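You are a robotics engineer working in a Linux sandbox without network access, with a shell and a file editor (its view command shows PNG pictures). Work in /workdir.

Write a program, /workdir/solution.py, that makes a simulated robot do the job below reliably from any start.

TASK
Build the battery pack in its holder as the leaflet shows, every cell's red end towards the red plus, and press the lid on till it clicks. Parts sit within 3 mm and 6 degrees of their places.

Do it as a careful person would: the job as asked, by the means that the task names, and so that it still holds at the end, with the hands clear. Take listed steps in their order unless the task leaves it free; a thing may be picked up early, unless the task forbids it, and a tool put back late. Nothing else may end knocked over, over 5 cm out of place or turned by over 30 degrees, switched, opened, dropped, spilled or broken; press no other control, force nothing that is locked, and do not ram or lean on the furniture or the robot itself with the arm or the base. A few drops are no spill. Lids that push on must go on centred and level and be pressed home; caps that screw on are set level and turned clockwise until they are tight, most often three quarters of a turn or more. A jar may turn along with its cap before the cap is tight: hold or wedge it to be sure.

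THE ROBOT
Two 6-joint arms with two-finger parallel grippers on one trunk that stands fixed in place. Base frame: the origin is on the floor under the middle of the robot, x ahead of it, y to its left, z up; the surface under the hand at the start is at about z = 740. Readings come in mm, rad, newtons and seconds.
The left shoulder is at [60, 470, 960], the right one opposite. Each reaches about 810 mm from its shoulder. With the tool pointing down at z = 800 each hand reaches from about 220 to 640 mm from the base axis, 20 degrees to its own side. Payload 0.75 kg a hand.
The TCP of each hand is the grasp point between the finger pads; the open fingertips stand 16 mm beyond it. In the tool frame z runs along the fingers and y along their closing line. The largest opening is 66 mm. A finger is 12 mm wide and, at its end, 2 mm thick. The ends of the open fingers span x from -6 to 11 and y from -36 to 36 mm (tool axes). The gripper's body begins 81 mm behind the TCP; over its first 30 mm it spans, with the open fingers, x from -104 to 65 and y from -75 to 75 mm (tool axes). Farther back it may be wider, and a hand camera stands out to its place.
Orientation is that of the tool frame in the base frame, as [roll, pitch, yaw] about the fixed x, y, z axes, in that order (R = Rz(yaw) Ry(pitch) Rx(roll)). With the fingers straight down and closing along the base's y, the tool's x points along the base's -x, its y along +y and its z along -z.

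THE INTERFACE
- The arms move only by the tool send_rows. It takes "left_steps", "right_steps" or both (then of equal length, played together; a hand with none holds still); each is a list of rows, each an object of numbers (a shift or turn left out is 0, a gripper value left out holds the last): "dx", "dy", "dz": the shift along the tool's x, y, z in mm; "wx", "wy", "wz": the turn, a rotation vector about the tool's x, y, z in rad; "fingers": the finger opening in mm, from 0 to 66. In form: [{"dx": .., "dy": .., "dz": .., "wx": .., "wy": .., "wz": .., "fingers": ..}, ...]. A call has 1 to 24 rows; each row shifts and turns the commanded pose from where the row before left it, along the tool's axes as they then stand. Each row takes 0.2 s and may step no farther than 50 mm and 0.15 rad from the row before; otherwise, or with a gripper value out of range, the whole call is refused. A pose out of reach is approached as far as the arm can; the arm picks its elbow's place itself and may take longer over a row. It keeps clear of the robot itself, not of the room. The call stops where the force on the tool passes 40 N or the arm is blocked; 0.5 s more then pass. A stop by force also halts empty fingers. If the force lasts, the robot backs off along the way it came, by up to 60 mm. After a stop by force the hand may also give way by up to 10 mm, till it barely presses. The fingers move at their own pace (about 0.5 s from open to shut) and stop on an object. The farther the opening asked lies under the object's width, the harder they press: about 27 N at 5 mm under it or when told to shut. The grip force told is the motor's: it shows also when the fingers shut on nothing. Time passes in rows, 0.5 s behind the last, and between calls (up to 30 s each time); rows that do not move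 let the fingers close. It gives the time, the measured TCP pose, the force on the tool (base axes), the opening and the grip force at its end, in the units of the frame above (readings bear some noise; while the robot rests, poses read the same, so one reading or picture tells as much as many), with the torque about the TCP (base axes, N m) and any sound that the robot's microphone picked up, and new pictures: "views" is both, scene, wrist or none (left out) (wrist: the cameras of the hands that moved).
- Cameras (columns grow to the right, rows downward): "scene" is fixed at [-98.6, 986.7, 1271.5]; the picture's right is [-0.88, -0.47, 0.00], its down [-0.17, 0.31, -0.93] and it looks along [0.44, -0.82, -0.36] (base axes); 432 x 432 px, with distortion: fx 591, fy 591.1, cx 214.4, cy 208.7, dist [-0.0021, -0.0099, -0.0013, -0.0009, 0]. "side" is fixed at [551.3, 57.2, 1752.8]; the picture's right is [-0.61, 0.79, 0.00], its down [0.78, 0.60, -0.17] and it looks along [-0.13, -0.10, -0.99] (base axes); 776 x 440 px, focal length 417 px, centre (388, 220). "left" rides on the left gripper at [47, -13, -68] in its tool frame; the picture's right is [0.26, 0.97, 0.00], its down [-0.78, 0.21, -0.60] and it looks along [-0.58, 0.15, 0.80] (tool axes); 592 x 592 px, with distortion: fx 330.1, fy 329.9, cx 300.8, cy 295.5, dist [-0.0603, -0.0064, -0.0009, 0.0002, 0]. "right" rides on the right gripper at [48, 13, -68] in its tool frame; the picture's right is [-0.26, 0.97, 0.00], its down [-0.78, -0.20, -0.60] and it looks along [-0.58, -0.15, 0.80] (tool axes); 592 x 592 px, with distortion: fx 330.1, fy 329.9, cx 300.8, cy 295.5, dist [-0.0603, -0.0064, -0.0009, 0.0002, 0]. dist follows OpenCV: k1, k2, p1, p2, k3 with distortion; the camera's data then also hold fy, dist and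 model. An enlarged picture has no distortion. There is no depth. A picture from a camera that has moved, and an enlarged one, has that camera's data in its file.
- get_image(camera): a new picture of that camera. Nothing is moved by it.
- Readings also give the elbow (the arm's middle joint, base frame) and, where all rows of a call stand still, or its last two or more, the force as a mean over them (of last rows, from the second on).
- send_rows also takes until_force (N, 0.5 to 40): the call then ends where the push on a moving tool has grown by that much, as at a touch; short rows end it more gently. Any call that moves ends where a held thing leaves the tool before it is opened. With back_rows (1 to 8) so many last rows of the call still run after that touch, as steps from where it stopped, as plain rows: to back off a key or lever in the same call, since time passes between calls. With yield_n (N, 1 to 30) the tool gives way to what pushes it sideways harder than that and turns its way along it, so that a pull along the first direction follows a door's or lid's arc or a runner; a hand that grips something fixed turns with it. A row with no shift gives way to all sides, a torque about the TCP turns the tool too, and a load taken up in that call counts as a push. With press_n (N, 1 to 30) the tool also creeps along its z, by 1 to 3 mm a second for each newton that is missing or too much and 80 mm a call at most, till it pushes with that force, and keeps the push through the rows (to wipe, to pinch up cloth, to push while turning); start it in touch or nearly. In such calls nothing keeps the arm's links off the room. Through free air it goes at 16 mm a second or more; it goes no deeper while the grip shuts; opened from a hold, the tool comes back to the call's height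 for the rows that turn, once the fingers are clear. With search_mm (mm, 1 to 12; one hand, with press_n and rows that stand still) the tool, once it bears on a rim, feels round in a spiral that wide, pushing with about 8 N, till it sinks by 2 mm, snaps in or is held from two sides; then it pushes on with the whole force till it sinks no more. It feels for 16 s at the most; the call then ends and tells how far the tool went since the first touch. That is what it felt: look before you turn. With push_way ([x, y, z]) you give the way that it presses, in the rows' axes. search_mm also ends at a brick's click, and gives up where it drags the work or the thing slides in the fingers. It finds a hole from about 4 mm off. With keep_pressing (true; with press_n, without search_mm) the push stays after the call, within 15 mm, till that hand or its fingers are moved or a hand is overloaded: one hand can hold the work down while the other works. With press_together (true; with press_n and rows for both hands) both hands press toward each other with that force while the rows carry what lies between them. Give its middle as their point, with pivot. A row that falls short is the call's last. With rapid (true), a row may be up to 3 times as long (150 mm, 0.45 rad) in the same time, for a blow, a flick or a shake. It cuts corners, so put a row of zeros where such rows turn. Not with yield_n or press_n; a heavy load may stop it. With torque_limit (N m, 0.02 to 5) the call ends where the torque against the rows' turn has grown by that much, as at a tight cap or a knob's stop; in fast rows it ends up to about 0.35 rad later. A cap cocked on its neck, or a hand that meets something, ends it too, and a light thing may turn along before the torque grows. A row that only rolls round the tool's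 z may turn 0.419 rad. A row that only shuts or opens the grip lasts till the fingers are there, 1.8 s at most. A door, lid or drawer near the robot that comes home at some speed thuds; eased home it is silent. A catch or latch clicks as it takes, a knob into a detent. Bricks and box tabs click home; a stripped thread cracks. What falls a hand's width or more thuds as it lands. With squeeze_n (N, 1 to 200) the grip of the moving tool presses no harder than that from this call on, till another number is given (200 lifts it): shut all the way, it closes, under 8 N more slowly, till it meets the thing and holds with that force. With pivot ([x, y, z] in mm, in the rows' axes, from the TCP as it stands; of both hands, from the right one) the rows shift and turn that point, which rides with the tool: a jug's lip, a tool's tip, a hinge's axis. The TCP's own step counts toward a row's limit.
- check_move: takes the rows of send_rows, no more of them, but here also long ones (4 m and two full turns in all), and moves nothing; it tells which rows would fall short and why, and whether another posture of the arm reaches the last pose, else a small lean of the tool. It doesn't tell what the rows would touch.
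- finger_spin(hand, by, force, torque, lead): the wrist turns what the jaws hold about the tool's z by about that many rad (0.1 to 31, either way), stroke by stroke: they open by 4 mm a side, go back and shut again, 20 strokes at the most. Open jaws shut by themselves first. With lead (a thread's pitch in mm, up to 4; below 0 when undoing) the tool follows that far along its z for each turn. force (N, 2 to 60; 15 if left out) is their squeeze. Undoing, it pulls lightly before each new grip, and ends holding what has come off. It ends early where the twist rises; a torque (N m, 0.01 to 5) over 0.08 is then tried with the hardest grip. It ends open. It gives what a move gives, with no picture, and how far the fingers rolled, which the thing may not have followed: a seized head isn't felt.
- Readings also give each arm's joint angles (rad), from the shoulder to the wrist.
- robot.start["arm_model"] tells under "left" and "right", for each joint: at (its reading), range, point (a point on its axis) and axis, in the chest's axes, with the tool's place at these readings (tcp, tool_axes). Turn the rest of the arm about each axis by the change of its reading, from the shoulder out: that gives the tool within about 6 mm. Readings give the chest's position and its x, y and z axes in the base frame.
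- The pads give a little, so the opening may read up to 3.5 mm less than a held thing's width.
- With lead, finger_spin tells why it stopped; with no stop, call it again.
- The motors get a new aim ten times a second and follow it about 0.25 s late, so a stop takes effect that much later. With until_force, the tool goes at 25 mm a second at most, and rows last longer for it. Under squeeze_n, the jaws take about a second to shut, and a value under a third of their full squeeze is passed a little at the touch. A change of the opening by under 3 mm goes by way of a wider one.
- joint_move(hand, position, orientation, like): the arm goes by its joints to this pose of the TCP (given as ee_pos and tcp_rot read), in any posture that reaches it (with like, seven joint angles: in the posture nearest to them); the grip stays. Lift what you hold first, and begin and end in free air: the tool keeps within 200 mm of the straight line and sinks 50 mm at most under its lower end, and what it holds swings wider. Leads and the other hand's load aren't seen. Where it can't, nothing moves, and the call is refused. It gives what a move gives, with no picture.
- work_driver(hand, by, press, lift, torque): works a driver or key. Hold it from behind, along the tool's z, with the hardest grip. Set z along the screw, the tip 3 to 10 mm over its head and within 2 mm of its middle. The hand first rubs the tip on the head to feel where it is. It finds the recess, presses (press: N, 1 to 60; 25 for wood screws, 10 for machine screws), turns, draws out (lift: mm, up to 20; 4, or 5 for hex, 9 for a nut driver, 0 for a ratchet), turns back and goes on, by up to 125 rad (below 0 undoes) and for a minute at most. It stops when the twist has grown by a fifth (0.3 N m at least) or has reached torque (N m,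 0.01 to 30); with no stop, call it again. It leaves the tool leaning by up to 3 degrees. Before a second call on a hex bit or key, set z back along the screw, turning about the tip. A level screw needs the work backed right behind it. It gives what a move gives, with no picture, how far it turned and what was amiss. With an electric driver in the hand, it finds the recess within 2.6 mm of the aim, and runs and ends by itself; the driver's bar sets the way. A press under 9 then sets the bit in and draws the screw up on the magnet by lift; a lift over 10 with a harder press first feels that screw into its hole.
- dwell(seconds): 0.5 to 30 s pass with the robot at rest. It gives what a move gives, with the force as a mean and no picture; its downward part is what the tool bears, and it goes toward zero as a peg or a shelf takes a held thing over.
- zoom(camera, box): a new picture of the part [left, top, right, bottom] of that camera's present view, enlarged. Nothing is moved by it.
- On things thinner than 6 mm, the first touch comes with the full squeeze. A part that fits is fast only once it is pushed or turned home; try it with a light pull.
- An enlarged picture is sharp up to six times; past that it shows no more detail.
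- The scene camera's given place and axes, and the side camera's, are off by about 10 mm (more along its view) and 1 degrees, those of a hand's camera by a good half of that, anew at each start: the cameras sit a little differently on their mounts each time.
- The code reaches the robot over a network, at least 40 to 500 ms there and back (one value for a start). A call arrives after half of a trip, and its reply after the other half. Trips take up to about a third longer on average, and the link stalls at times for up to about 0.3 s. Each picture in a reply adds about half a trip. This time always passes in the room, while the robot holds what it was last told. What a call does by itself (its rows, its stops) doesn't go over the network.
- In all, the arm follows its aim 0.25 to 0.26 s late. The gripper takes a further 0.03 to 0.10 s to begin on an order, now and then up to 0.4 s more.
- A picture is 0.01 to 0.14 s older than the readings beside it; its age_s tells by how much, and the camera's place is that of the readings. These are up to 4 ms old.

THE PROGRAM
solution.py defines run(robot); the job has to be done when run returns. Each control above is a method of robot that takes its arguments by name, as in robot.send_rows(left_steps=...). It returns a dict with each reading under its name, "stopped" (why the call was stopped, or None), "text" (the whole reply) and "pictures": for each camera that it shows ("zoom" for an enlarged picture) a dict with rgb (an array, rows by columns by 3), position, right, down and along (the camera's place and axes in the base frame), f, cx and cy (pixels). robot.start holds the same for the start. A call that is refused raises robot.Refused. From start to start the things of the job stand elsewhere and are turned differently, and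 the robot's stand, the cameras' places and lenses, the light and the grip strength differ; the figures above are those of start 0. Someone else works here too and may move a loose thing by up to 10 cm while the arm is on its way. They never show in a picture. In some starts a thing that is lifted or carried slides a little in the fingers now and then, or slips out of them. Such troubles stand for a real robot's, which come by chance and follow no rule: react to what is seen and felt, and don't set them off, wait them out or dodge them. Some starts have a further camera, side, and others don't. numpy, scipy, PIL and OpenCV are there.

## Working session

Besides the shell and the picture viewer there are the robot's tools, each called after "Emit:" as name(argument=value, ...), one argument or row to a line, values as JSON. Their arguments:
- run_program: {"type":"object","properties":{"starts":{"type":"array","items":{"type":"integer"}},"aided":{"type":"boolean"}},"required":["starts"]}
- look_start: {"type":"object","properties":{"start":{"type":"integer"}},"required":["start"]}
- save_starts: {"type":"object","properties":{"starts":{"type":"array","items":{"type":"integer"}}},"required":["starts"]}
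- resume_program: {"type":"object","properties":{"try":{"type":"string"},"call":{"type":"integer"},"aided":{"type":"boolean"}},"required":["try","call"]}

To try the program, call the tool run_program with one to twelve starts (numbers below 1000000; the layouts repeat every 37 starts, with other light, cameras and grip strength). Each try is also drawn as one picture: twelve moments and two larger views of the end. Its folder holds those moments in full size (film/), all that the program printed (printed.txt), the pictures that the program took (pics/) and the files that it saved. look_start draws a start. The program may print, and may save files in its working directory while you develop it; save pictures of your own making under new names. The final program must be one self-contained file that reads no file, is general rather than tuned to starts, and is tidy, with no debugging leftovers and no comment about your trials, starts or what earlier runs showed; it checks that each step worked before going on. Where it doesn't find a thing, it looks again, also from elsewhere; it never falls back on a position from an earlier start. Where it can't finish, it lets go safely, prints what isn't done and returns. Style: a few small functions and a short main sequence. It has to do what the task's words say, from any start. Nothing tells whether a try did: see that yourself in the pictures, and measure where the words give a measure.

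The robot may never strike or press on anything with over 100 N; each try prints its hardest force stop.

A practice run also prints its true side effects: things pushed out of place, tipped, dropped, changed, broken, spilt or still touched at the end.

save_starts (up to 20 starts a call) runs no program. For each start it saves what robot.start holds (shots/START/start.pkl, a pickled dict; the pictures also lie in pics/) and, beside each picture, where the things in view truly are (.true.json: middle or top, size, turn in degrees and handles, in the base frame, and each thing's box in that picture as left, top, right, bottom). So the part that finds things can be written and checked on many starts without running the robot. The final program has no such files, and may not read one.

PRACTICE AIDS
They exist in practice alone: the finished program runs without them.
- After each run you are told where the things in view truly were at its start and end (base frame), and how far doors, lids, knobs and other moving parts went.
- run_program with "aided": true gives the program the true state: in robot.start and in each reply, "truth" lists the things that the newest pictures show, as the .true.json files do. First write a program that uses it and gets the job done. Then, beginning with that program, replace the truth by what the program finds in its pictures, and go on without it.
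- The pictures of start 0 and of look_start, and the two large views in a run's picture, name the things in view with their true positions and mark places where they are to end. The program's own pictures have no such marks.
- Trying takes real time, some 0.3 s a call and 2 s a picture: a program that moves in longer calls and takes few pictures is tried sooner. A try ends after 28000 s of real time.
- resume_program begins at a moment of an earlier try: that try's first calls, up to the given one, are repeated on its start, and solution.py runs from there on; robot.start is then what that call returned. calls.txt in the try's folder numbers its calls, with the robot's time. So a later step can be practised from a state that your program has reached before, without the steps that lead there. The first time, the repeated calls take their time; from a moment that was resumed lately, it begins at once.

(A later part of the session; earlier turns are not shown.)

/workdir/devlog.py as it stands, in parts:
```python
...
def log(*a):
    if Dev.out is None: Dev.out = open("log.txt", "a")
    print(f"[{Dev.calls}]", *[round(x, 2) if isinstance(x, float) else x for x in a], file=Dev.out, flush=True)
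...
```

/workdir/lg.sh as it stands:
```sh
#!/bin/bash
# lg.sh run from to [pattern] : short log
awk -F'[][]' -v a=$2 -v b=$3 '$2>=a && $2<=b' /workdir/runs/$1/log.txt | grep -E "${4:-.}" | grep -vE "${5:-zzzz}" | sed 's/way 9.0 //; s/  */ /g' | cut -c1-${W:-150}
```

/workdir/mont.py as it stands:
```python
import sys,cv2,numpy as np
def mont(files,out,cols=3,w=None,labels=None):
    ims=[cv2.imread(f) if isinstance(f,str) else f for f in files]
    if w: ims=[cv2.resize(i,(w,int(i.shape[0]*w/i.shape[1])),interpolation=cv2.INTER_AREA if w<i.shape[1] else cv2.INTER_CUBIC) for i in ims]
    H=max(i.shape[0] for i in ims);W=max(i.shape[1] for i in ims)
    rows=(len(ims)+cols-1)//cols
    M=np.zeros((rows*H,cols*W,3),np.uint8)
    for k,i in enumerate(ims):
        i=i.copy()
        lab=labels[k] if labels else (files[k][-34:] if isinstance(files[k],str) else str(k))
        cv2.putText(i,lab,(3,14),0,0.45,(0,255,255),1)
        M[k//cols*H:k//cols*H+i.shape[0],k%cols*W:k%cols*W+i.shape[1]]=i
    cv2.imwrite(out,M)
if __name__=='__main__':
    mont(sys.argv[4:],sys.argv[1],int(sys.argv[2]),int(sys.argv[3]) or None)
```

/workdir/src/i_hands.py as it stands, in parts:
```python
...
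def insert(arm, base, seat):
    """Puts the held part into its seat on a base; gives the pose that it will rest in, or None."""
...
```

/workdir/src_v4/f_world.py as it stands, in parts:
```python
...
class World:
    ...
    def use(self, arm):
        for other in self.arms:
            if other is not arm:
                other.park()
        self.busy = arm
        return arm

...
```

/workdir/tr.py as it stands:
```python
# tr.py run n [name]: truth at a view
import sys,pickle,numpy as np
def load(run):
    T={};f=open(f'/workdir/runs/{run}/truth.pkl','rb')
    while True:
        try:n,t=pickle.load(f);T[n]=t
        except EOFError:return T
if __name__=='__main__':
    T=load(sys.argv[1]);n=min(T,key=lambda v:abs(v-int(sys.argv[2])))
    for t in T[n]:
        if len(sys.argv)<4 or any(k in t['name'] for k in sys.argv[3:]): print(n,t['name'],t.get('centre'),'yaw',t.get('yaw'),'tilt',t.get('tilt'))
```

View /workdir/tmp/m.png

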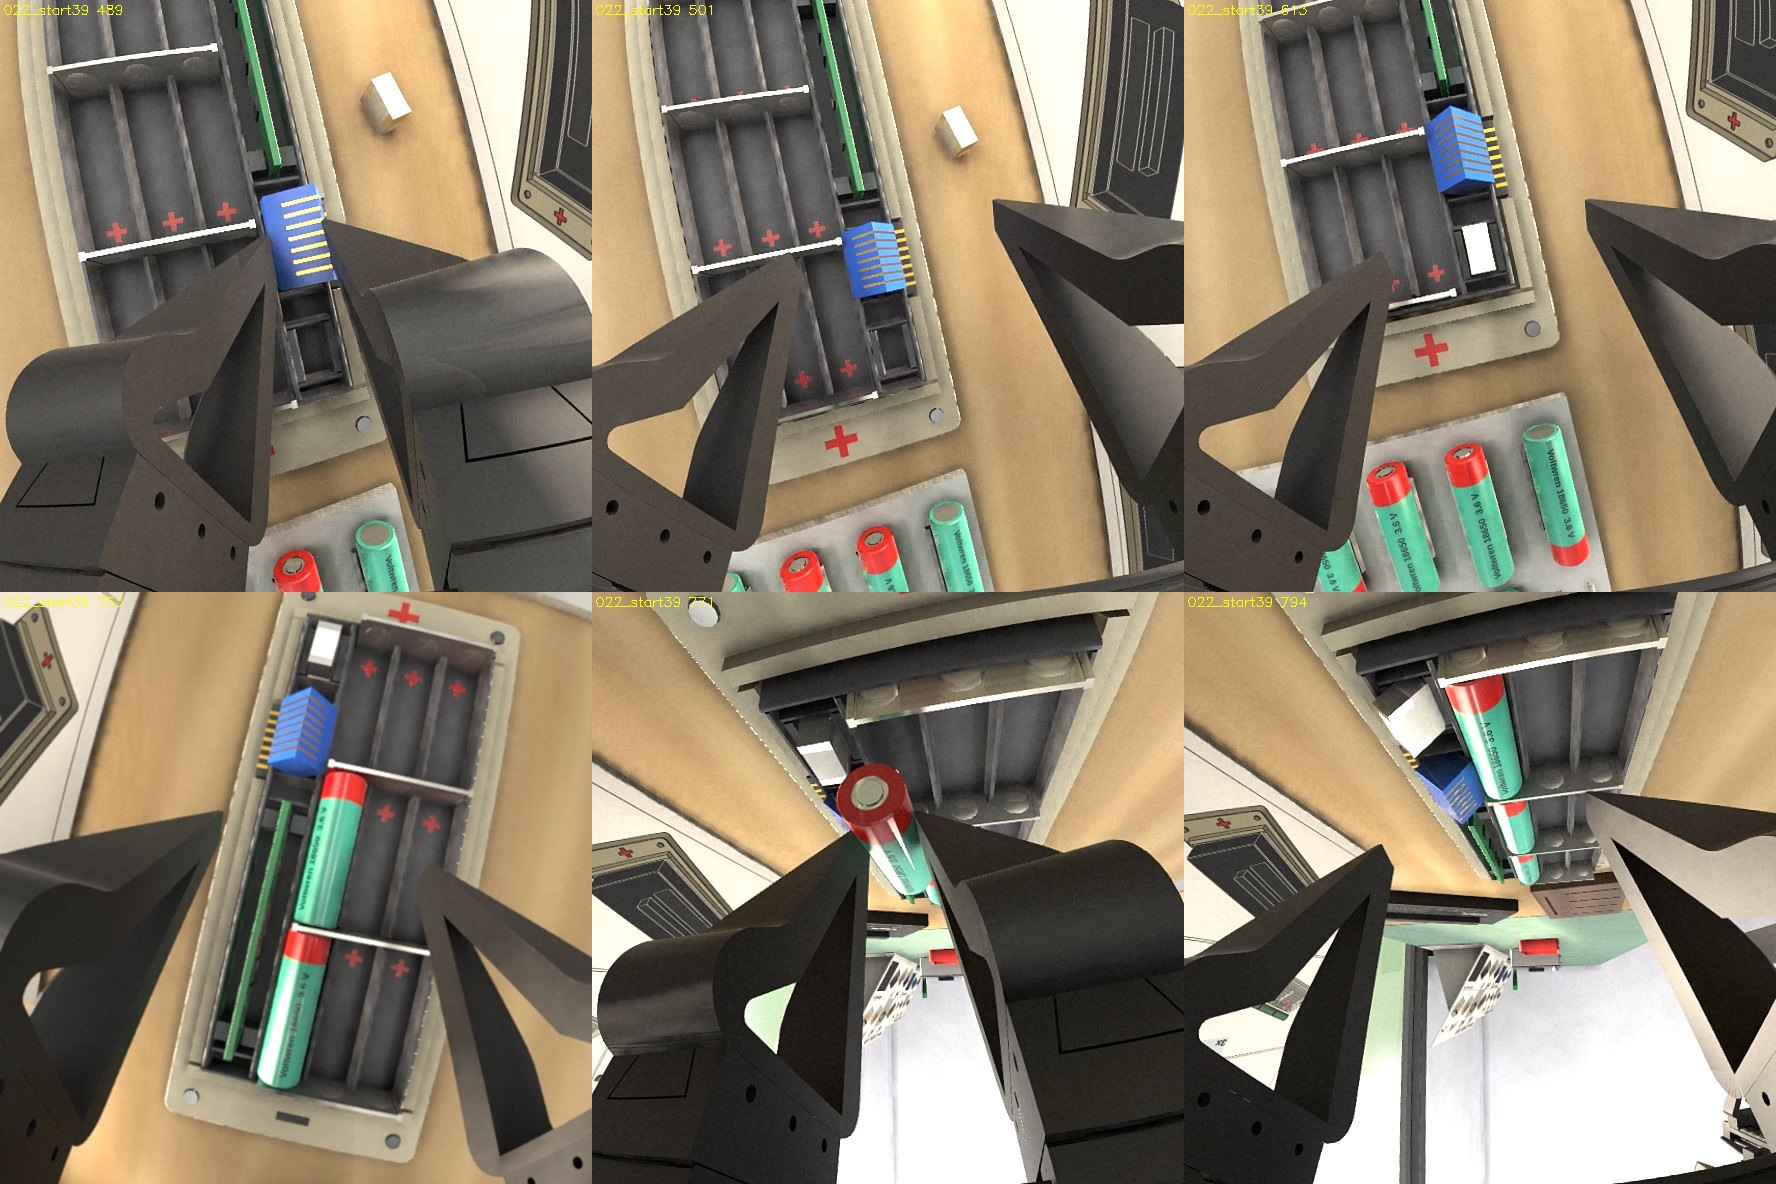

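```bash
cd /workdir && for s in 42 46 49 62 67 44 51 59 69 40; do n=$(grep -m1 "PLAN connector" runs/022_start$s/log.txt | tr -d '[' | cut -d']' -f1); m=$(awk -F'[][]' -v n=$n '$2>n && /see connector/{print $2; exit}' runs/022_start$s/log.txt); e=$(grep "rest connector" runs/022_start$s/log.txt | tail -1| tr -d '[' | cut -d']' -f1); echo $s $(python tr.py 022_start$s $m conn) "->" $(python tr.py 022_start$s $e conn); A="$A 022_start$s $m:connector"; done; python show.py s=2.5 cols=5 pad=25 lines=0 $A; python - <<'E'
import json,glob
t=json.load(open(glob.glob('/workdir/shots/0/pics/*side.true.json')[0] if glob.glob('/workdir/shots/0/pics/*side.true.json') else glob.glob('/workdir/shots/0/**/*.true.json',recursive=True)[0]))
print(json.dumps(t)[:2500])
E
```

```text
42 439 blue pack connector [634.0, 71.0, 749.0] yaw 80.0 tilt 0 -> 501 blue pack connector [588.0, -5.0, 763.0] yaw 90.0 tilt 44
46 628 blue pack connector [496.0, 141.0, 749.0] yaw -88.0 tilt 0 -> 682 blue pack connector [489.0, -105.0, 760.0] yaw -90.0 tilt 0
49 306 blue pack connector [308.0, 318.0, 749.0] yaw -107.0 tilt 0 -> 331 blue pack connector [489.0, -6.0, 760.0] yaw -90.0 tilt 0
62 365 blue pack connector [381.0, 131.0, 749.0] yaw -163.0 tilt 0 -> 391 blue pack connector [539.0, -107.0, 760.0] yaw -90.0 tilt 0
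67 440 blue pack connector [298.0, 283.0, 749.0] yaw -166.0 tilt 0 -> 478 blue pack connector [489.0, -6.0, 760.0] yaw -90.0 tilt 0
44 298 blue pack connector [307.0, 243.0, 749.0] yaw 51.0 tilt 0 -> 379 blue pack connector [539.0, -6.0, 760.0] yaw 91.0 tilt 0
51 473 blue pack connector [402.0, 294.0, 749.0] yaw -168.0 tilt 0 -> 502 blue pack connector [589.0, 44.0, 760.0] yaw -90.0 tilt 0
59 341 blue pack connector [507.0, 362.0, 749.0] yaw 89.0 tilt 0 -> 401 blue pack connector [539.0, -55.0, 760.0] yaw 90.0 tilt 0
69 569 blue pack connector [381.0, 94.0, 749.0] yaw 169.0 tilt 0 -> 689 blue pack connector [539.0, -155.0, 760.0] yaw 90.0 tilt 0
40 378 blue pack connector [567.0, 266.0, 749.0] yaw 133.0 tilt 0 -> 431 blue pack connector [537.0, -157.0, 760.0] yaw 90.0 tilt 0
{"time_s": 0.0, "things": [{"name": "grey pack shell", "centre": [347.0, -3.0, 746.0], "size": [216.0, 98.0, 13.0], "yaw": -85.0, "tilt": 0, "foot_top_z": [740.0, 753.0], "box": [373, 172, 455, 238]}, {"name": "nickel contact plate", "centre": [454.0, 308.0, 755.0], "size": [3.0, 62.0, 18.0], "yaw": -89.0, "tilt": 0, "foot_top_z": [746.0, 764.0], "box": [492, 316, 509, 340]}, {"name": "nickel contact plate", "centre": [455.0, 268.0, 755.0], "size": [3.0, 62.0, 18.0], "yaw": -89.0, "tilt": 0, "foot_top_z": [746.0, 764.0], "box": [478, 306, 495, 329]}, {"name": "nickel contact plate", "centre": [456.0, 228.0, 755.0], "size": [3.0, 62.0, 18.0], "yaw": -89.0, "tilt": 0, "foot_top_z": [746.0, 764.0], "box": [463, 295, 480, 318]}, {"name": "nickel contact plate", "centre": [456.0, 188.0, 755.0], "size": [3.0, 62.0, 18.0], "yaw": -89.0, "tilt": 0, "foot_top_z": [746.0, 764.0], "box": [449, 285, 466, 308]}, {"name": "green guard board", "centre": [510.0, 249.0, 755.0], "size": [110.0, 3.0, 18.0], "yaw": -89.0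, "tilt": 0, "foot_top_z": [746.0, 764.0], "box": [445, 316, 486, 347]}, {"name": "blue pack connector", "centre": [358.0, 233.0, 749.0], "size": [30.0, 18.0, 18.0], "yaw": 56.0, "tilt": 0, "foot_top_z": [740.0, 758.0], "box": [491, 267, 504, 282]}, {"name": "white thermal cutout", "centre": [383.0, 326.0, 748.0], "size": [20.0, 10.0, 17.0], "yaw": -137.0, "tilt": 0, "foot_top_z": [740.0, 757.0], "box": [520, 303, 527, 312]}, {"name": "lithium cell", "centre": [413.0, -246.0, 755.0], "size": [65.0, 18.0, 18.0], "yaw": -85.0, "tilt": 9, "foot_top_z": [745.0, 766.0], "box": [311, 162, 338, 182]}, {"name": "lithium cell", "centre": [420.0, -330.0, 755.0], "size": [65.0, 18.0, 18.0], "yaw": 95.0, "tilt": 9, "foot_top_z": [745.0, 766.0], "box": [283, 145, 309, 164]}, {"name": "lithium cell", "centre": [450.0, -242.0, 755.0], "size": [65.0, 18.0, 18.0], "yaw": -85.0, "tilt": 9, "foot_top_z": [745.0, 766.0], "box": [303, 175, 329, 195]}, {"name": "lithium cell", "centre": [458.0, -326.0, 755.0], "size": [65.0, 18.0, 18.0], "yaw": -85.0, "tilt": 9, "foot_top_z": [745.0, 766.0], "box": [274, 157, 301, 177]}, {"name": "lithium cell", "centre": [488.0, -239.0, 755.0], "size": [65.0, 18.0, 18.0], "yaw": 95.0, "tilt": 9, "foot_top_z": [745.0, 766.0], "box": [294, 188, 320, 208]}, {"name": "lithium cell", "centre": [496.0, -323.0, 755.0], "size": [65.0, 18.0, 18.0], "yaw": -85.0, "tilt": 9, "foot_top_z": [745.0, 766.0], "box": [265, 170, 292, 190]}, {"name": "lithium cell",
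```

View /workdir/tmp/m.png

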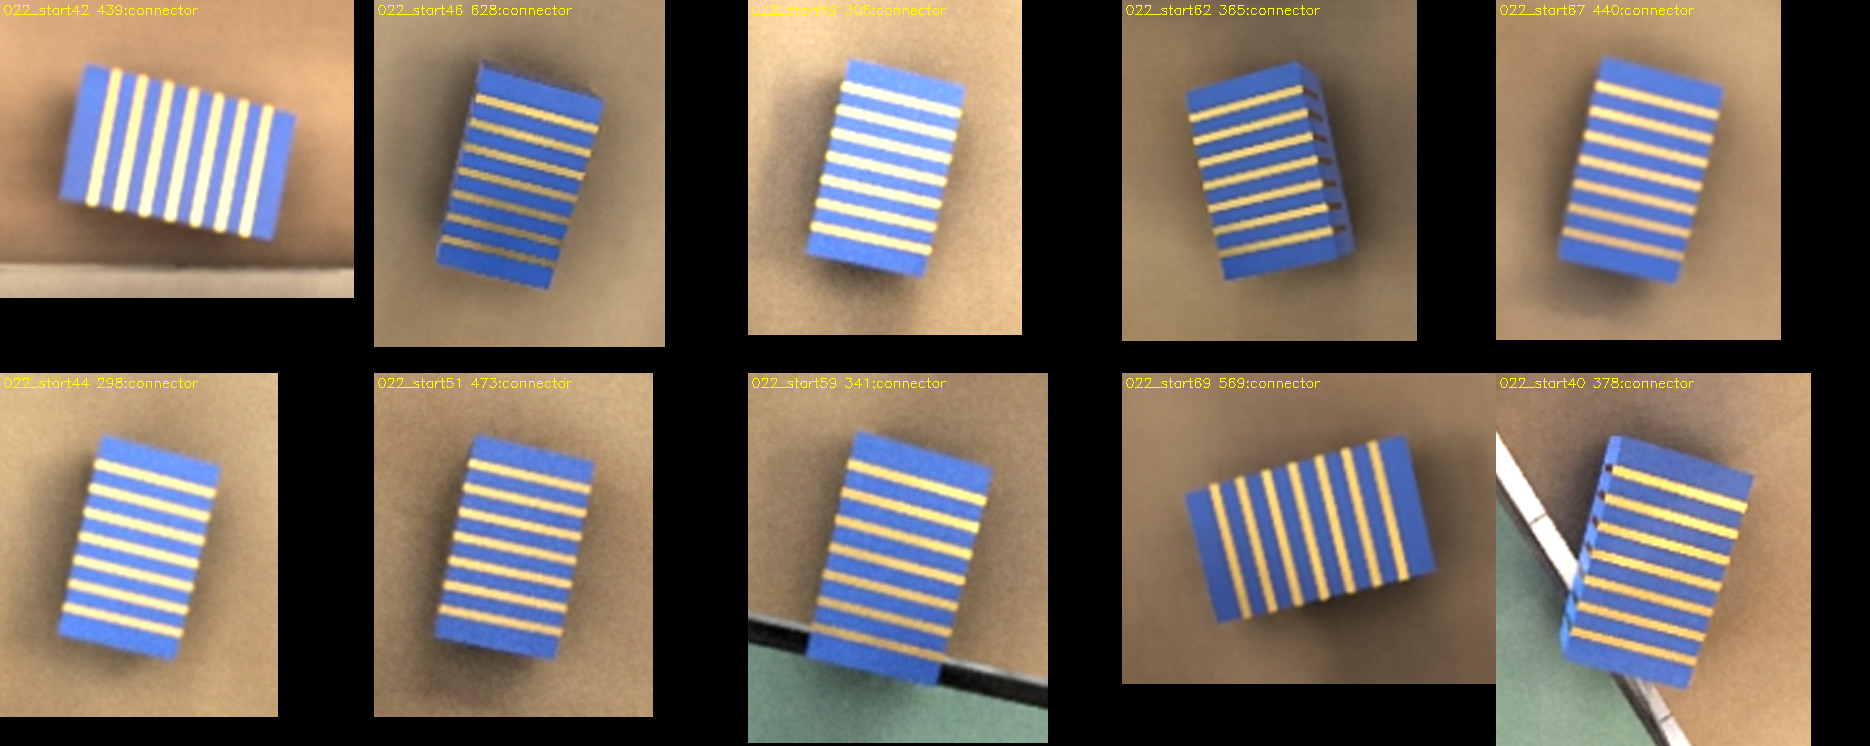

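```bash
cd /workdir && cat > hist.py <<'E'
# hist.py RUN [name]: changes in the truth of parts (tilt or place), view by view
import sys,glob,numpy as np
from tr import load
for d in sorted(glob.glob(f'runs/{sys.argv[1]}*')):
    run=d[5:];T=load(run);last={};out=[]
    for n,L in T.items():
        for t in L:
            if any(k in t['name'] for k in sys.argv[2:]):
                key=t['name'];now=(round(t['tilt']/25),)
                if key in last and last[key]!=now or key not in last and t['tilt']>5: out.append(f"[{n}]{key.split()[-1][:4]} t{t['tilt']} z{t['centre'][2]:.0f}")
                last[key]=now
    print(run,*out)
E
python hist.py 022 connector cutout board; python tr.py 022_start39 391 conn;python tr.py 022_start39 60 conn; python - <<'E'
import sys; sys.path.insert(0,'/workdir')
from tr import load
T=load('022_start42')
for n,L in T.items():
    for t in L:
        if 'conn' in t['name'] and n>480 and n%7==0: print(n,t['centre'],t['tilt'],end='; ')
E
tail -5 runs/022_start42/printed.txt; W=150 ./lg.sh 022_start42 434 501 "PLAN|grasp|TRUE|above|down|rest|easiest|SETB|reach|LOST|table"
```

```text
022_start39 [400]conn t90 z783 [402]conn t70 z789 [460]conn t89 z767 [487]conn t71 z790 [501]conn t49 z763 [520]cuto t19 z791 [522]cuto t2 z763 [794]cuto t49 z762
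022_start40
022_start42 [480]conn t20 z792 [501]conn t44 z763 [552]cuto t21 z778 [629]cuto t1 z764 [654]cuto t21 z783 [719]cuto t2 z770 [744]cuto t21 z783 [799]cuto t1 z767 [824]cuto t13 z792 [826]cuto t12 z777 [1559]conn t37 z764 [1574]conn t40 z764 [1582]conn t35 z764 [1642]conn t0 z760 [1690]conn t16 z763 [1731]conn t1 z760
022_start44 [410]cuto t19 z785 [446]cuto t0 z759
022_start46
022_start49 [349]cuto t21 z790 [375]cuto t0 z759
022_start51 [530]cuto t18 z785 [546]cuto t0 z759
022_start56
022_start59
022_start62
022_start67 [494]cuto t20 z784 [510]cuto t0 z759
022_start69
391 blue pack connector [391.0, 323.0, 749.0] yaw 59.0 tilt 0
60 blue pack connector [391.0, 323.0, 749.0] yaw 59.0 tilt 0
490 [585.0, -5.0, 780.0] 20; 539 [588.0, -5.0, 763.0] 44; 616 [589.0, -5.0, 763.0] 45; 728 [588.0, -5.0, 763.0] 45; 742 [588.0, -5.0, 763.0] 45; 756 [588.0, -5.0, 763.0] 45; 826 [588.0, -5.0, 763.0] 45; 896 [588.0, -5.0, 763.0] 45; 910 [588.0, -5.0, 763.0] 45; 973 [588.0, -5.0, 763.0] 44; 987 [588.0, -5.0, 763.0] 44; 1029 [589.0, -5.0, 763.0] 45; 1043 [589.0, -5.0, 763.0] 45; 1071 [589.0, -5.0, 763.0] 45; 1113 [588.0, -5.0, 763.0] 45; 1127 [589.0, -5.0, 764.0] 50; 1169 [589.0, -5.0, 764.0] 50; 1288 [589.0, -5.0, 763.0] 46; 1316 [589.0, -5.0, 763.0] 46; 1337 [589.0, -5.0, 763.0] 45; 1365 [589.0, -5.0, 763.0] 45; 1442 [589.0, -5.0, 763.0] 45; 1484 [589.0, -5.0, 763.0] 46; 1582 [587.0, -6.0, 764.0] 35; 1610 [587.0, -5.0, 764.0] 30; 1771 [588.0, -7.0, 760.0] 0; seated 18 calls 1772
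[434] rest board True [-0.37 -0.26 0.28 0.12 -0.24 0.18]
[434] PLAN connector 22.02 left at (641.4 75.0 748.9 | 0.0 0.0 -100.9) grip (-1.7 -11.9 11.6 | 7.3 34.8 -85.8) direct False
[447] reach [-0.85 0.94 -0.92]
[448] grasp connector 29.5 (-0.0 -12.1 10.3 | 0.0 35.6 -90.0) was (-2.1 -12.1 10.2 | 7.5 35.4 -86.2)
[451] TRUE connector off [ 3.78 -2.45 0.9 ] rel [0.24 2.82 2.12] tilt 3 mine 6.2 yaw 0.6
[451] easiest 9.12 (451.0 25.0 749.0 | 0.0 0.0 -100.0)
[453] TRUE connector off [ 3.2 -6.3 -0.81] rel [-0.52 -0.94 0.06] tilt 4 mine 0.4 yaw 1.2
[456] table [-0.52 1.29 2.28 0.09 0.3 0.63]
[461] rest connector True [ 1.23 -2.2 0.35 -0.37 -0.01 0.17]
[461] PLAN connector 7.88 right at (449.6 28.5 749.4 | -0.4 -0.0 -99.8) grip (14.9 0.0 16.4 | 0.0 35.0 0.0) direct True
[474] reach [-0.41 -0.32 0.5 ]
[475] grasp connector 16.7 (14.6 0.0 16.8 | 0.0 35.4 0.0) was (14.6 -0.7 16.8 | 0.5 35.4 0.1)
[478] TRUE connector off [ 5.88 -4.99 -0.9 ] rel [ 2.14 0.44 -0.02] tilt 1 mine 0.5 yaw 0.5
[478] easiest 5.95 (592.2 -2.4 762.6 | 19.7 0.1 -89.8)
[480] TRUE connector off [ 2.16 -5.6 0.7 ] rel [-0.5 0.28 -0.44] tilt 20 mine 19.6 yaw -0.2
[482] TRUE connector off [ 2.38 -5.89 1.36] rel [ 0.15 -0.22 0.35] tilt 19 mine 19.3 yaw -0.1
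[485] above [-0.42 0.61 1.8 -0.81 -0.68 -0.01]
[486] down 10.0 [-0.82 -0.54 -0.85 -0.83 -0.59 -0.05]
[490] TRUE connector off [ 2.1 -5.58 0.75] rel [-0.03 0.12 -0.3 ] tilt 20 mine 19.7 yaw -0.2
[493] above [ 0.23 0.46 1.77 0.05 -0.12 0.12]
[496] down 10.0 [ 0.99 1.58 -6.18 0.18 -0.15 0.31]
[501] rest connector True [ 0.85 1.47 0.17 -0.69 0.46 0.05]
[501] PLAN cutout 12.23 left at (391.3 241.4 748.5 | -0.0 -0.0 -65.9) grip (8.8 0.0 17.9 | 0.0 21.0 0.0) direct False
```

```bash
cd /workdir && P="PLAN|grasp|TRUE|above|down|rest|SETB|reach|LOST|table|easiest"; W=130 ./lg.sh 022_start46 182 285 "$P" | sed 's/TRUE plate off \[[^]]*\]/T/'; W=130 ./lg.sh 022_start46 376 407 "$P"| sed 's/TRUE plate off \[[^]]*\]/T/'; echo;  W=130 ./lg.sh 022_start69 125 244 "$P"| sed 's/TRUE plate off \[[^]]*\]/T/'
```

```text
[182] rest plate True [ 0.31 0.22 -0.01 -0.03 0.67 0.83]
[182] PLAN plate 4.33 left at (361.2 244.0 755.0 | 0.0 0.0 6.0) grip (-11.9 0.0 16.4 | 0.0 35.0 180.0) direct True
[191] reach [ 0.63 -0.47 -0.82]
[192] grasp plate 1.8 (-10.1 0.0 16.5 | 0.0 35.2 180.0) was (-10.1 -0.2 16.5 | 0.3 35.2 -179.8)
[195] T rel [-3.46 0.23 0.35] tilt 0 mine 0.5 yaw -0.1
[195] easiest 2.68 (444.4 -28.8 760.1 | 0.2 0.0 -0.5)
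[197] T rel [-0.84 -0.64 1.03] tilt 1 mine 0.4 yaw 0.7
[199] T rel [-0.75 -0.32 -0.23] tilt 1 mine 1.2 yaw 0.7
[208] above [-0.14 -0.27 1.83 0.11 0.1 0.09]
[211] down 10.0 [ 0.93 -0.75 -1.95 0.1 -0.12 0.22]
[215] T rel [-0.02 0.39 0.78] tilt 0 mine 0.2 yaw 0.5
[219] above [-0.1 -0.17 1.82 0.29 -0.11 -0.36]
[222] down 10.0 [ 1.3 -0.49 -2.19 0.48 -0.11 -0.17]
[226] T rel [-0.55 0.08 0.7 ] tilt 1 mine 1.0 yaw 0.5
[231] above [ 0.18 -0.12 1.97 0.46 0.53 -0.47]
[233] down 10.0 [ 0.72 -2.7 -1.25 0.1 0.11 -0.4 ]
[237] T rel [-0.61 0.92 0.74] tilt 0 mine 0.2 yaw 0.9
[245] above [-0.24 0.16 0.82 1.01 0.11 -0.22]
[247] down 10.0 [ 1.81 -3.24 -1.31 0.21 -0.52 -0.73]
[251] T rel [-0.95 0.13 0.99] tilt 0 mine 0.6 yaw 0.1
[258] above [ 0.32 0.38 0.54 0.23 0.03 -0.02]
[259] down 10.0 [-0.43 -0.03 -1.44 0.04 -0.12 0.25]
[263] T rel [-0.57 0.31 1.09] tilt 1 mine 0.5 yaw -0.0
[267] above [-0.32 0.8 -1.11 0.64 0.36 0.33]
[268] down 10.0 [ 0.8 -0.28 -1.14 0.2 -0. 0.45]
[270] easiest 3.37 (345.1 -75.0 749.0 | 0.0 0.0 -100.0)
[273] T rel [ 0.96 0.33 -0.27] tilt 0 mine 0.4 yaw 0.1
[280] table [0.06 0.42 0.76 0.04 0.58 0.04]
[285] rest plate True [ 0.87 -0.14 0.07 0.21 0.01 0.17]
[285] PLAN plate 2.38 right at (346.7 -75.2 749.1 | 0.2 0.0 -99.8) grip (-7.1 0.0 18.3 | 0.0 14.0 180.0) direct True
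[376] rest plate True [ 1. 0.86 0.13 -0.62 0.49 -0.03]
[376] PLAN plate 2.14 right at (346.0 -73.5 749.2 | -0.6 0.5 120.0) grip (-0.7 0.0 19.9 | 0.0 -14.0 0.0) direct True
[385] reach [-0.62 -0.33 -0.45]
[386] grasp plate 2.0 (0.0 0.0 20.1 | 0.0 -14.1 0.0) was (0.0 -0.7 20.1 | -0.1 -14.1 -0.3)
[389] easiest 1.22 (445.7 -26.9 760.2 | -0.0 0.1 -0.4)
[399] above [-0.73 -0.58 0.3 -0.22 0.06 -0.02]
[402] down 10.0 [-0.14 -1.24 -8.09 -0.12 -0.01 -0.02]
[407] rest plate True [-0.55 -0.34 -0.04 0.25 -0.9 0.03]
[407] PLAN plate 6.92 left at (369.4 164.7 755.0 | -0.0 0.0 6.1) grip (7.1 0.0 18.3 | 0.0 14.0 0.0) direct False

[125] rest shell True [-0.09 0.26 0.85 -0.03 0.04 0.07]
[125] PLAN plate 3.13 left at (473.5 116.8 755.0 | 0.0 -0.0 -3.6) grip (-19.4 0.0 17.3 | 0.0 28.0 180.0) direct True
[139] reach [ 1. -0.97 -0.14]
[140] grasp plate 1.9 (-18.6 0.0 16.9 | 0.0 28.2 180.0) was (-18.6 -1.0 16.9 | -0.1 28.2 -180.0)
[143] T rel [ 0.86 -0.27 0.8 ] tilt 1 mine 0.9 yaw -0.5
[143] easiest 2.03 (489.2 -0.5 760.4 | 0.1 0.0 0.0)
[145] T rel [-0.95 -0.42 0.23] tilt 0 mine 0.2 yaw 0.1
[147] T rel [-0.4 -0.48 0.12] tilt 0 mine 0.1 yaw -0.1
[151] above [-0.11 -0.25 2.6 -0.06 0.24 0.27]
[152] down 10.0 [ 0.69 -1.35 -1.04 -0.21 0.03 0.09]
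[156] T rel [-0.45 -0.22 0.2 ] tilt 1 mine 0.7 yaw 0.1
[159] above [-1.51 0.37 -1.86 0.59 0.34 -0. ]
[163] T rel [-0.19 -1.05 0.14] tilt 0 mine 0.2 yaw 0.3
[166] above [ 0.12 -0.56 2.78 0.17 0.04 -0.01]
[167] down 10.0 [ 1.11 -1.17 -0.53 0.17 0.05 -0.01]
[171] T rel [-0.13 -1.26 0.89] tilt 0 mine 0.3 yaw 0.3
[174] above [-0.05 -0.57 2.64 0.81 0.34 -0.36]
[175] down 10.0 [ 1.53 -1.86 -1.13 0.24 -0.23 -0.83]
[179] T rel [-1.05 -1.05 0.18] tilt 0 mine 0.5 yaw 0.4
[183] above [-1.47 0.52 -0.28 0.58 0.45 -0.16]
[187] T rel [-0.73 -0.53 0.7 ] tilt 0 mine 0.2 yaw -0.2
[191] above [-0.22 -0.38 0.87 0.87 0.45 0.24]
[192] down 10.0 [ 1.11 -1.53 -1.18 0.39 -0.09 -0.03]
[194] easiest 2.87 (390.3 25.0 749.0 | 0.0 0.0 -100.0)
[197] T rel [0.65 1.59 0.32] tilt 0 mine 0.3 yaw 0.1
[201] table [-0.9 1.88 0.5 0.41 -0.19 0.09]
[206] rest plate True [ 0.3 -0.51 0.17 0.41 -0.21 0.14]
[206] PLAN plate 4.54 left at (394.0 25.4 749.2 | 0.4 -0.2 -99.9) grip (-13.6 0.0 20.4 | 0.0 -28.0 0.0) direct True
[217] reach [ 0.41 -1.2 -0.63]
[218] grasp plate 1.9 (-12.1 0.0 19.9 | 0.0 -28.4 0.0) was (-12.1 0.9 19.9 | 0.6 -28.4 -0.2)
[221] easiest 2.43 (490.9 -3.3 760.2 | 0.1 0.0 -0.0)
[224] T rel [-0.58 -0.22 0.64] tilt 0 mine 0.3 yaw -0.2
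[226] T rel [-0.33 -0.5 0.43] tilt 1 mine 0.6 yaw -0.1
[228] above [-0.97 1.84 -0.77 0.74 0.37 0.05]
[232] T rel [-0.83 -1.18 0.73] tilt 0 mine 0.2 yaw -0.0
[236] above [-0.19 -0.21 1.7 0.13 -0.06 0.02]
[239] down 10.0 [ 0.2 -0.6 -7. 0.12 -0.1 -0.05]
[244] rest plate True [-0.31 -0.11 -0.1 0.03 -0.72 -0.26]
[244] PLAN plate 7.04 left at (482.2 233.8 755.0 | 0.0 -0.0 -3.5) grip (7.1 0.0 18.3 | 0.0 14.0 0.0) direct False
```

```bash
cd /workdir && W=130 ./lg.sh 022_start56 0 130 "plate" | head -40; python tr.py 022_start56 119 plate board shell; python tr.py 022_start56 412 plate;  W=130 ./lg.sh 022_start59 715 736 "PLAN|grasp|SETB|reach|LOST|cell|stopped" | head -20; python tr.py 022_start59 715 cell | head -20
```

```text
[57] NOT plate 0.60/9 way 1.0 (397.8 -88.4 755.0 | 0.0 0.0 -88.7) 
[57] NOT plate 0.52/12 way 1.0 (167.9 39.0 755.1 | -0.0 -0.1 90.4) 
[57] NOT plate 0.48/8 way 1.0 (226.0 -157.5 755.0 | 0.0 -0.0 89.4) 
[57] NOT plate 0.46/9 way 1.0 (166.8 125.9 755.0 | 0.0 -0.0 -89.1) 
[57] NOT plate 0.44/11 way 1.0 (542.0 1.8 754.9 | 0.0 -0.0 -85.5) 
[57] NOT plate 0.40/13 way 1.0 (396.5 -7.8 755.0 | 0.0 0.0 -89.1) 
[60] see plate 0.98/12 way 1.0 (480.3 259.1 755.1 | 0.0 -0.0 1.2) 
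[60] see plate 0.98/12 way 1.0 (481.0 219.1 755.1 | -0.0 -0.0 1.1) 
[60] see plate 0.98/12 way 1.0 (479.4 299.2 755.1 | 0.0 -0.0 1.1) 
[60] NOT plate 0.64/11 way 1.0 (535.4 251.2 755.0 | 0.0 0.0 -88.8) 
[60] NOT plate 0.44/14 way 1.0 (346.4 380.0 755.0 | 0.0 -0.0 0.7) 
[60] NOT plate 0.42/14 way 1.0 (323.0 373.3 755.0 | -0.0 0.0 0.8) 
[62] NOT plate 0.49/11 way 1.0 (167.3 439.5 755.0 | -0.0 0.0 -88.9) 
[62] NOT plate 0.42/12 way 1.0 (166.7 395.5 755.0 | -0.0 -0.0 -89.1) 
[62] NOT plate 0.00/0 way 1.0 (482.5 219.7 755.0 | 0.0 -0.0 3.1) 
[64] NOT plate 0.00/0 way 1.0 (480.9 179.2 755.0 | 0.0 0.0 0.0) 
[64] NOT plate 0.00/0 way 1.0 (480.9 219.2 755.0 | 0.0 0.0 0.0) 
[64] NOT plate 0.00/0 way 1.0 (477.9 299.0 755.0 | 0.0 -0.0 0.9) 
[66] NOT plate 0.00/0 way 1.0 (481.9 220.2 755.0 | 0.0 0.0 0.0) 
[66] NOT plate 0.00/0 way 1.0 (480.9 260.2 755.0 | 0.0 0.0 0.0) 
[66] NOT plate 0.00/0 way 1.0 (479.3 180.1 755.0 | 0.0 0.0 4.2) 
[68] NOT plate 0.00/0 way 1.0 (481.9 259.2 755.0 | 0.0 0.0 0.0) 
[68] NOT plate 0.00/0 way 1.0 (478.9 299.2 755.0 | 0.0 0.0 0.0) 
[68] NOT plate 0.00/0 way 1.0 (484.9 219.2 755.0 | 0.0 0.0 0.0) 
[70] NOT plate 0.46/11 way 1.0 (238.9 381.7 755.0 | -0.0 -0.0 0.5) 
[70] NOT plate 0.38/12 way 1.0 (165.3 247.6 755.0 | -0.0 -0.0 90.1) 
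[70] NOT plate 0.00/0 way 1.0 (130.9 395.2 755.0 | 0.0 0.0 0.0) 
[72] NOT plate 0.99/5 way 1.0 (476.9 297.6 755.0 | -0.0 -0.0 1.1) 
[72] NOT plate 0.57/12 way 1.0 (712.8 204.2 755.0 | -0.0 -0.0 88.5) 
[72] NOT plate 0.38/12 way 1.0 (697.2 182.2 755.0 | -0.0 0.0 87.4) 
[76] NOT plate 0.66/12 way 1.0 (299.9 -439.6 755.0 | 0.0 -0.0 -85.6) 
[76] NOT plate 0.65/10 way 1.0 (285.2 -447.4 755.0 | -0.0 0.0 -88.3) 
[76] NOT plate 0.53/12 way 1.0 (396.2 -433.8 755.2 | -0.0 0.1 88.5) 
[78] NOT plate 0.68/12 way 1.0 (303.5 -106.5 755.0 | -0.0 -0.0 -3.8) 
[78] NOT plate 0.66/10 way 1.0 (303.6 -443.7 755.1 | 0.0 -0.1 -85.3) 
[78] NOT plate 0.51/10 way 1.0 (288.7 -448.7 755.0 | -0.0 0.0 -88.4) 
[80] NOT plate 0.56/12 way 1.0 (396.6 -433.5 755.2 | -0.0 0.1 88.5) 
[80] NOT plate 0.44/11 way 1.0 (635.2 -124.7 755.0 | 0.0 -0.0 -84.7) 
[80] NOT plate 0.00/0 way 1.0 (319.3 -438.9 755.0 | 0.0 0.0 -67.0) 
[83] NOT plate 0.49/2 way 1.0 (502.8 180.9 755.0 | -0.0 0.0 6.0) 
119 grey pack shell [301.0, 2.0, 746.0] yaw -95.0 tilt 0
119 nickel contact plate [486.0, 292.0, 755.0] yaw -90.0 tilt 0
119 nickel contact plate [487.0, 252.0, 755.0] yaw -90.0 tilt 0
119 nickel contact plate [487.0, 212.0, 755.0] yaw -90.0 tilt 0
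119 nickel contact plate [487.0, 172.0, 755.0] yaw -90.0 tilt 0
119 green guard board [542.0, 233.0, 755.0] yaw -90.0 tilt 0
411 nickel contact plate [486.0, 293.0, 755.0] yaw -89.0 tilt 0
411 nickel contact plate [443.0, 24.0, 760.0] yaw -90.0 tilt 0
411 nickel contact plate [443.0, 93.0, 760.0] yaw -90.0 tilt 0
411 nickel contact plate [487.0, 173.0, 755.0] yaw -89.0 tilt 0
[717] see cell 0.44/14 (514.1 -11.9 760.1 | 0.2 -0.1 -90.1) [ 0.04 -0.2 -0.05 0.09 0.04 0.02]
[717] NOT cell 0.00/0 (514.4 56.6 760.7 | -0.3 0.7 -90.1) [ 0. -0. -0. -0. -0. -0.]
[717] see cell 0.76/33 (513.9 -81.6 761.6 | 0.3 0.2 -90.2) [ 0.16 0.14 1.56 0.08 0.15 -0. ]
[717] rest cell True [ 0.14 0.14 1.61 -0.03 0.32 0.01]
[717] CHECKPOINT cell real 1518 cpu 173
[717] PLAN cell 6.3 right at (574.0 -233.3 755.0 | -0.0 0.0 -98.3) grip (14.5 -0.0 14.1 | 0.0 -35.0 180.0) direct True
[721] see cell 0.64/38 (573.4 -231.5 756.1 | 0.0 0.0 -98.5) [-1.71 -0.91 1.04 0.02 -0. -0.12]
[726] reach [-0.3 0.06 0.69]
[727] grasp cell 17.2 (13.6 0.0 14.4 | 0.0 -35.5 180.0) was (13.6 0.7 14.4 | -0.5 -35.5 -179.4)
[729] LOST cell (572.5 -232.4 787.9 | -0.1 -0.3 -97.9)
[729] SETBACK the cell is not in the hand
[730] TEXT ['stopped in row 2 (right hand): the held thing left the tool; the commanded pose is now the measured one']
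[734] see cell 0.86/21 way 1.0 (569.8 -237.8 753.1 | -0.0 0.1 -98.2) 
[734] NOT cell 0.19/6 way -1.0 (517.1 -226.1 751.0 | -0.0 -0.0 -98.5) 
[734] NOT cell 0.18/14 way -1.0 (504.9 -312.3 753.0 | 0.0 0.0 81.9) 
[734] PLAN cell 6.96 right at (499.1 -221.9 755.0 | -0.0 0.0 81.0) grip (18.4 1.6 11.1 | -9.0 27.7 -4.2) direct True
717 lithium cell [515.0, -9.0, 760.0] yaw -90.0 tilt 6
717 lithium cell [515.0, 59.0, 760.0] yaw -90.0 tilt 6
717 lithium cell [516.0, -79.0, 760.0] yaw -90.0 tilt 9
717 lithium cell [451.0, -297.0, 755.0] yaw -98.0 tilt 9
717 lithium cell [501.0, -219.0, 755.0] yaw 82.0 tilt 9
717 lithium cell [489.0, -302.0, 755.0] yaw -98.0 tilt 9
717 lithium cell [538.0, -225.0, 755.0] yaw 82.0 tilt 9
717 lithium cell [526.0, -308.0, 755.0] yaw -98.0 tilt 9
```

```bash
cd /workdir && W=130 ./lg.sh 022_start56 119 119 "True|False" | head -12; W=130 ./lg.sh 022_start56 56 66 "see|view" | grep -v cell;  python show.py s=1 cols=3 lines=1 022_start56 57 60 64
```

```text
[119] holder True False (451.1 -3.9 739.9 | 0.0 -0.0 -89.2) 
[119] shell True False (292.1 7.3 739.8 | 0.3 -0.3 -93.9) 
[119] lid True False (680.7 238.5 739.9 | 0.1 0.0 87.9) 
[119] board True False (505.6 179.4 755.0 | 0.0 -0.0 1.1) 
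[119] connector True False (353.6 192.2 749.0 | -0.0 -0.0 -65.1) 
[119] cutout True False (216.8 356.2 748.5 | -0.0 0.0 -89.0) 
[119] plate True False (480.2 259.1 755.0 | -0.0 -0.0 1.2) 
[119] plate True False (481.0 219.1 755.0 | -0.0 -0.0 1.2) 
[119] plate True False (479.4 299.2 755.0 | -0.0 -0.0 1.2) 
[119] plate False False (500.0 0.0 740.0 | 0.0 0.0 0.0) 
[119] cell True False (392.4 -215.2 755.0 | -0.0 0.1 96.2) 
[119] cell True False (354.2 -219.3 755.1 | 0.0 0.1 96.4) 
[57] view right tool (335.6 -93.1 961.9 | -179.5 -29.6 99.9) open 66.0
[57] see shell 0.62/289 way 1.0 (292.1 7.2 739.8 | 0.4 -0.4 -93.9) 
[60] view left tool (434.8 309.2 977.7 | -164.2 -14.3 -163.9) open 66.0
[60] see lid 0.93/46 way 0.5 (680.7 238.6 739.7 | 0.1 0.0 87.9) 
[60] see board 0.63/11 way 1.0 (505.6 179.4 755.0 | 0.0 0.0 1.1) 
[60] see board 0.62/16 way 1.0 (532.7 230.8 755.0 | 0.0 -0.0 -88.9) 
[60] see plate 0.98/12 way 1.0 (480.3 259.1 755.1 | 0.0 -0.0 1.2) 
[60] see plate 0.98/12 way 1.0 (481.0 219.1 755.1 | -0.0 -0.0 1.1) 
[60] see plate 0.98/12 way 1.0 (479.4 299.2 755.1 | 0.0 -0.0 1.1) 
[60] see connector 0.96/12 way 1.0 (353.6 192.2 748.9 | -0.0 -0.0 -65.4) 
[60] see cutout 1.00/2 way 1.0 (216.7 356.2 748.5 | -0.0 0.0 -89.2) 
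[60] see cutout 0.89/6 way 1.0 (298.7 265.6 748.6 | -0.0 0.0 -16.1) 
[62] view left tool (293.4 236.7 979.5 | 179.7 -14.9 -179.9) open 66.0
[64] view left tool (573.7 278.5 977.9 | -164.7 -14.5 -103.9) open 66.0
[66] view left tool (493.6 77.5 977.0 | -164.0 -14.0 -104.0) open 66.0
```

View /workdir/tmp/m.png

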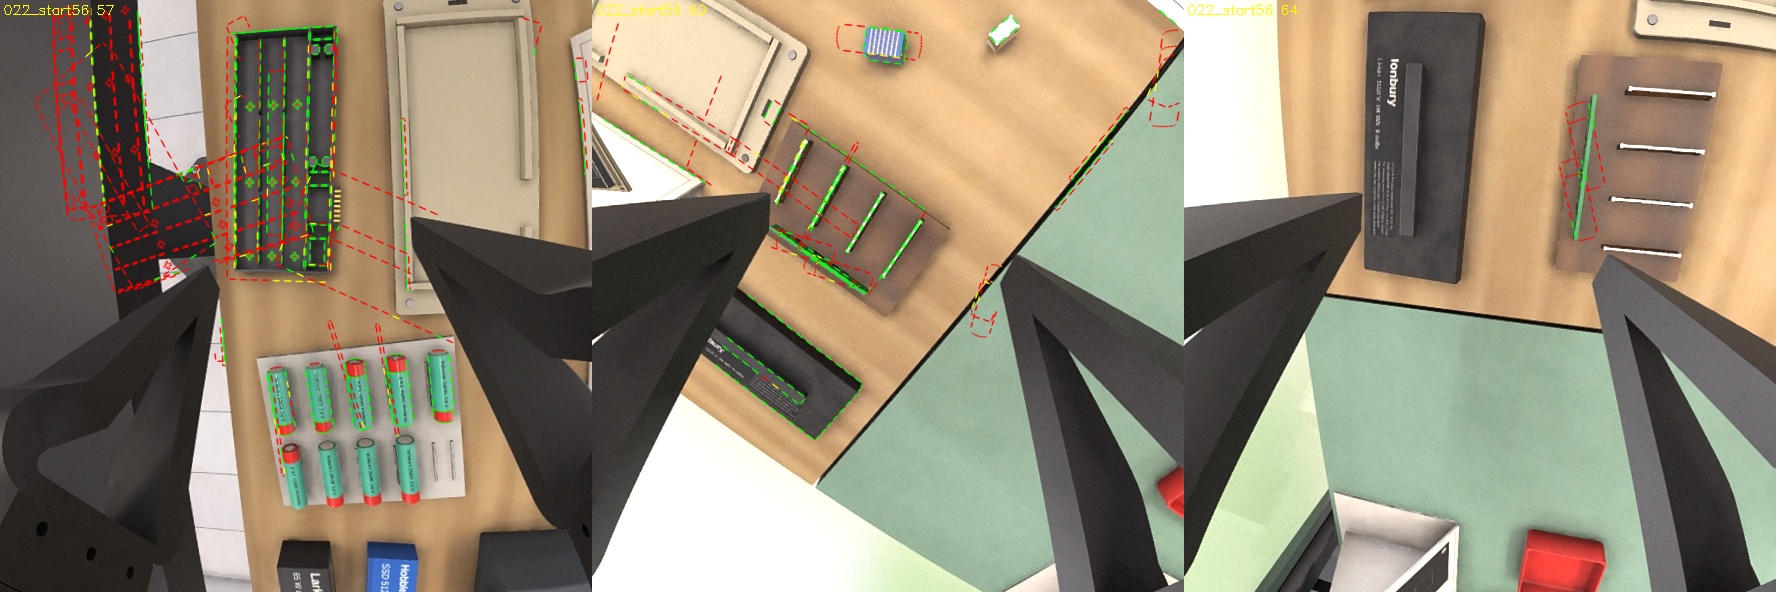

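```bash
cd /workdir && cat > ins.py <<'E'
# ins.py RUN... : insertion attempts
import sys,glob,re,numpy as np,collections,pickle
np.set_printoptions(precision=1,suppress=True,linewidth=200)
num=lambda s:[float(x) for x in re.findall(r'-?\d+\.?\d*(?:e[-+]?\d+)?',s)]
OFF=((0, 0), (0, 0), (1, 0), (-1, 0), (0, .9), (0, -.9))
def attempts(runs):
  A=[]
  for r in runs:
    for d in sorted(glob.glob(f'runs/{r}_start*')):
        for l in open(d+'/log.txt'):
            w=l.split()
            if len(w)<2 or l[0]!='[': continue
            n=int(w[0][1:-1])
            if w[1]=='PLAN': kind=w[2];arm=w[4];k=-1;true=None;first=None
            if w[1]=='grasp': grip=num(l.split('(')[1])
            if w[1]=='easiest': end=num(l.split('(')[1])
            if w[1]=='TRUE' and 'rel [' in l: true=num(l.split('rel')[1].split(']')[0])
            if w[1]=='above': k+=1;A.append(dict(run=d[5:],n=n,kind=kind,arm=arm,k=k,true=true,above=num(l.split('above')[1]),down=None,ok=None,grip=grip,end=end))
            if w[1]=='down': v=num(l.split('down')[1]);A[-1].update(down=v[1:],ok=-v[3]>v[0]/2,depth=v[0])
  return A
if __name__=='__main__':
    A=attempts(sys.argv[1:])
    for kind in 'shell plate board connector cutout cell lid'.split():
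        B=[a for a in A if a['kind']==kind]; F=[a for a in B if a['k']==0]
        print(kind,'all',len(B),'ok',sum(a['ok']==True for a in B),'x',sum(a['ok']==False for a in B),'a',sum(a['ok'] is None for a in B),'| first',len(F),sum(a['ok']==True for a in F),sum(a['ok']==False for a in F))
        T=np.array([a['true'] for a in F if a['true']]) 
        if len(T): print('    true-mine',T.mean(0),T.std(0))
    import matplotlib; matplotlib.use('agg'); import matplotlib.pyplot as P
E
python ins.py 022 2>&1 | head -20; cat > ins2.py <<'E'
from ins import *
import cv2
A=attempts(sys.argv[1:]); ims=[]
for kind in 'plate','cutout','cell':
  for mode in range(3):
    im=np.full((420,420,3),255,'u1'); f=lambda v:(int(210+50*v[0]),int(210-50*v[1]))
    for g in range(-4,5): c=(0,0,0) if g==0 else (220,)*3; cv2.line(im,f((g,-4)),f((g,4)),c); cv2.line(im,f((-4,g)),f((4,g)),c)
    for a in A:
        if a['kind']!=kind or a['ok'] is None: continue
        o=np.array(OFF[a['k']%6])
        if mode==0: v=o+a['above'][:2]
        elif mode==1: v=o+a['down'][:2]
        elif a['true']: v=o+a['above'][:2]+a['true'][:2]
        else: continue
        cv2.circle(im,f(v),4,(0,160,0) if a['ok'] else (0,0,255),-1 if a['arm']=='left' else 1)
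    cv2.putText(im,kind+' '+('above','down','above+true')[mode],(5,15),0,.5,(0,0,0)); ims.append(im)
cv2.imwrite('tmp/m.png',np.vstack([np.hstack(ims[i:i+3]) for i in (0,3,6)]))
E
python ins2.py 022
```

```text
shell all 24 ok 12 x 7 a 5 | first 12 8 2
    true-mine [0. 0. 0.] [0. 0. 0.]
plate all 124 ok 47 x 48 a 29 | first 54 31 10
    true-mine [-0.3 -0.1  0.5] [0.7 0.6 0.8]
board all 18 ok 11 x 5 a 2 | first 11 7 3
    true-mine [ 0.4 -0.3  1.2] [0.8 0.6 0.6]
connector all 30 ok 12 x 11 a 7 | first 14 8 2
    true-mine [-0.2 -0.3 -0.3] [0.6 0.8 0.6]
cutout all 54 ok 12 x 23 a 19 | first 16 5 6
    true-mine [-0.1 -0.2 -1.6] [0.6 0.8 0.9]
cell all 120 ok 66 x 43 a 11 | first 68 43 17
    true-mine [-0.2 -0.2  0. ] [0.7 0.6 0.6]
lid all 28 ok 5 x 20 a 3 | first 7 1 6
Traceback (most recent call last):
  File "/workdir/ins.py", line 28, in <module>
    import matplotlib; matplotlib.use('agg'); import matplotlib.pyplot as P
    ^^^^^^^^^^^^^^^^^
ModuleNotFoundError: No module named 'matplotlib'
```

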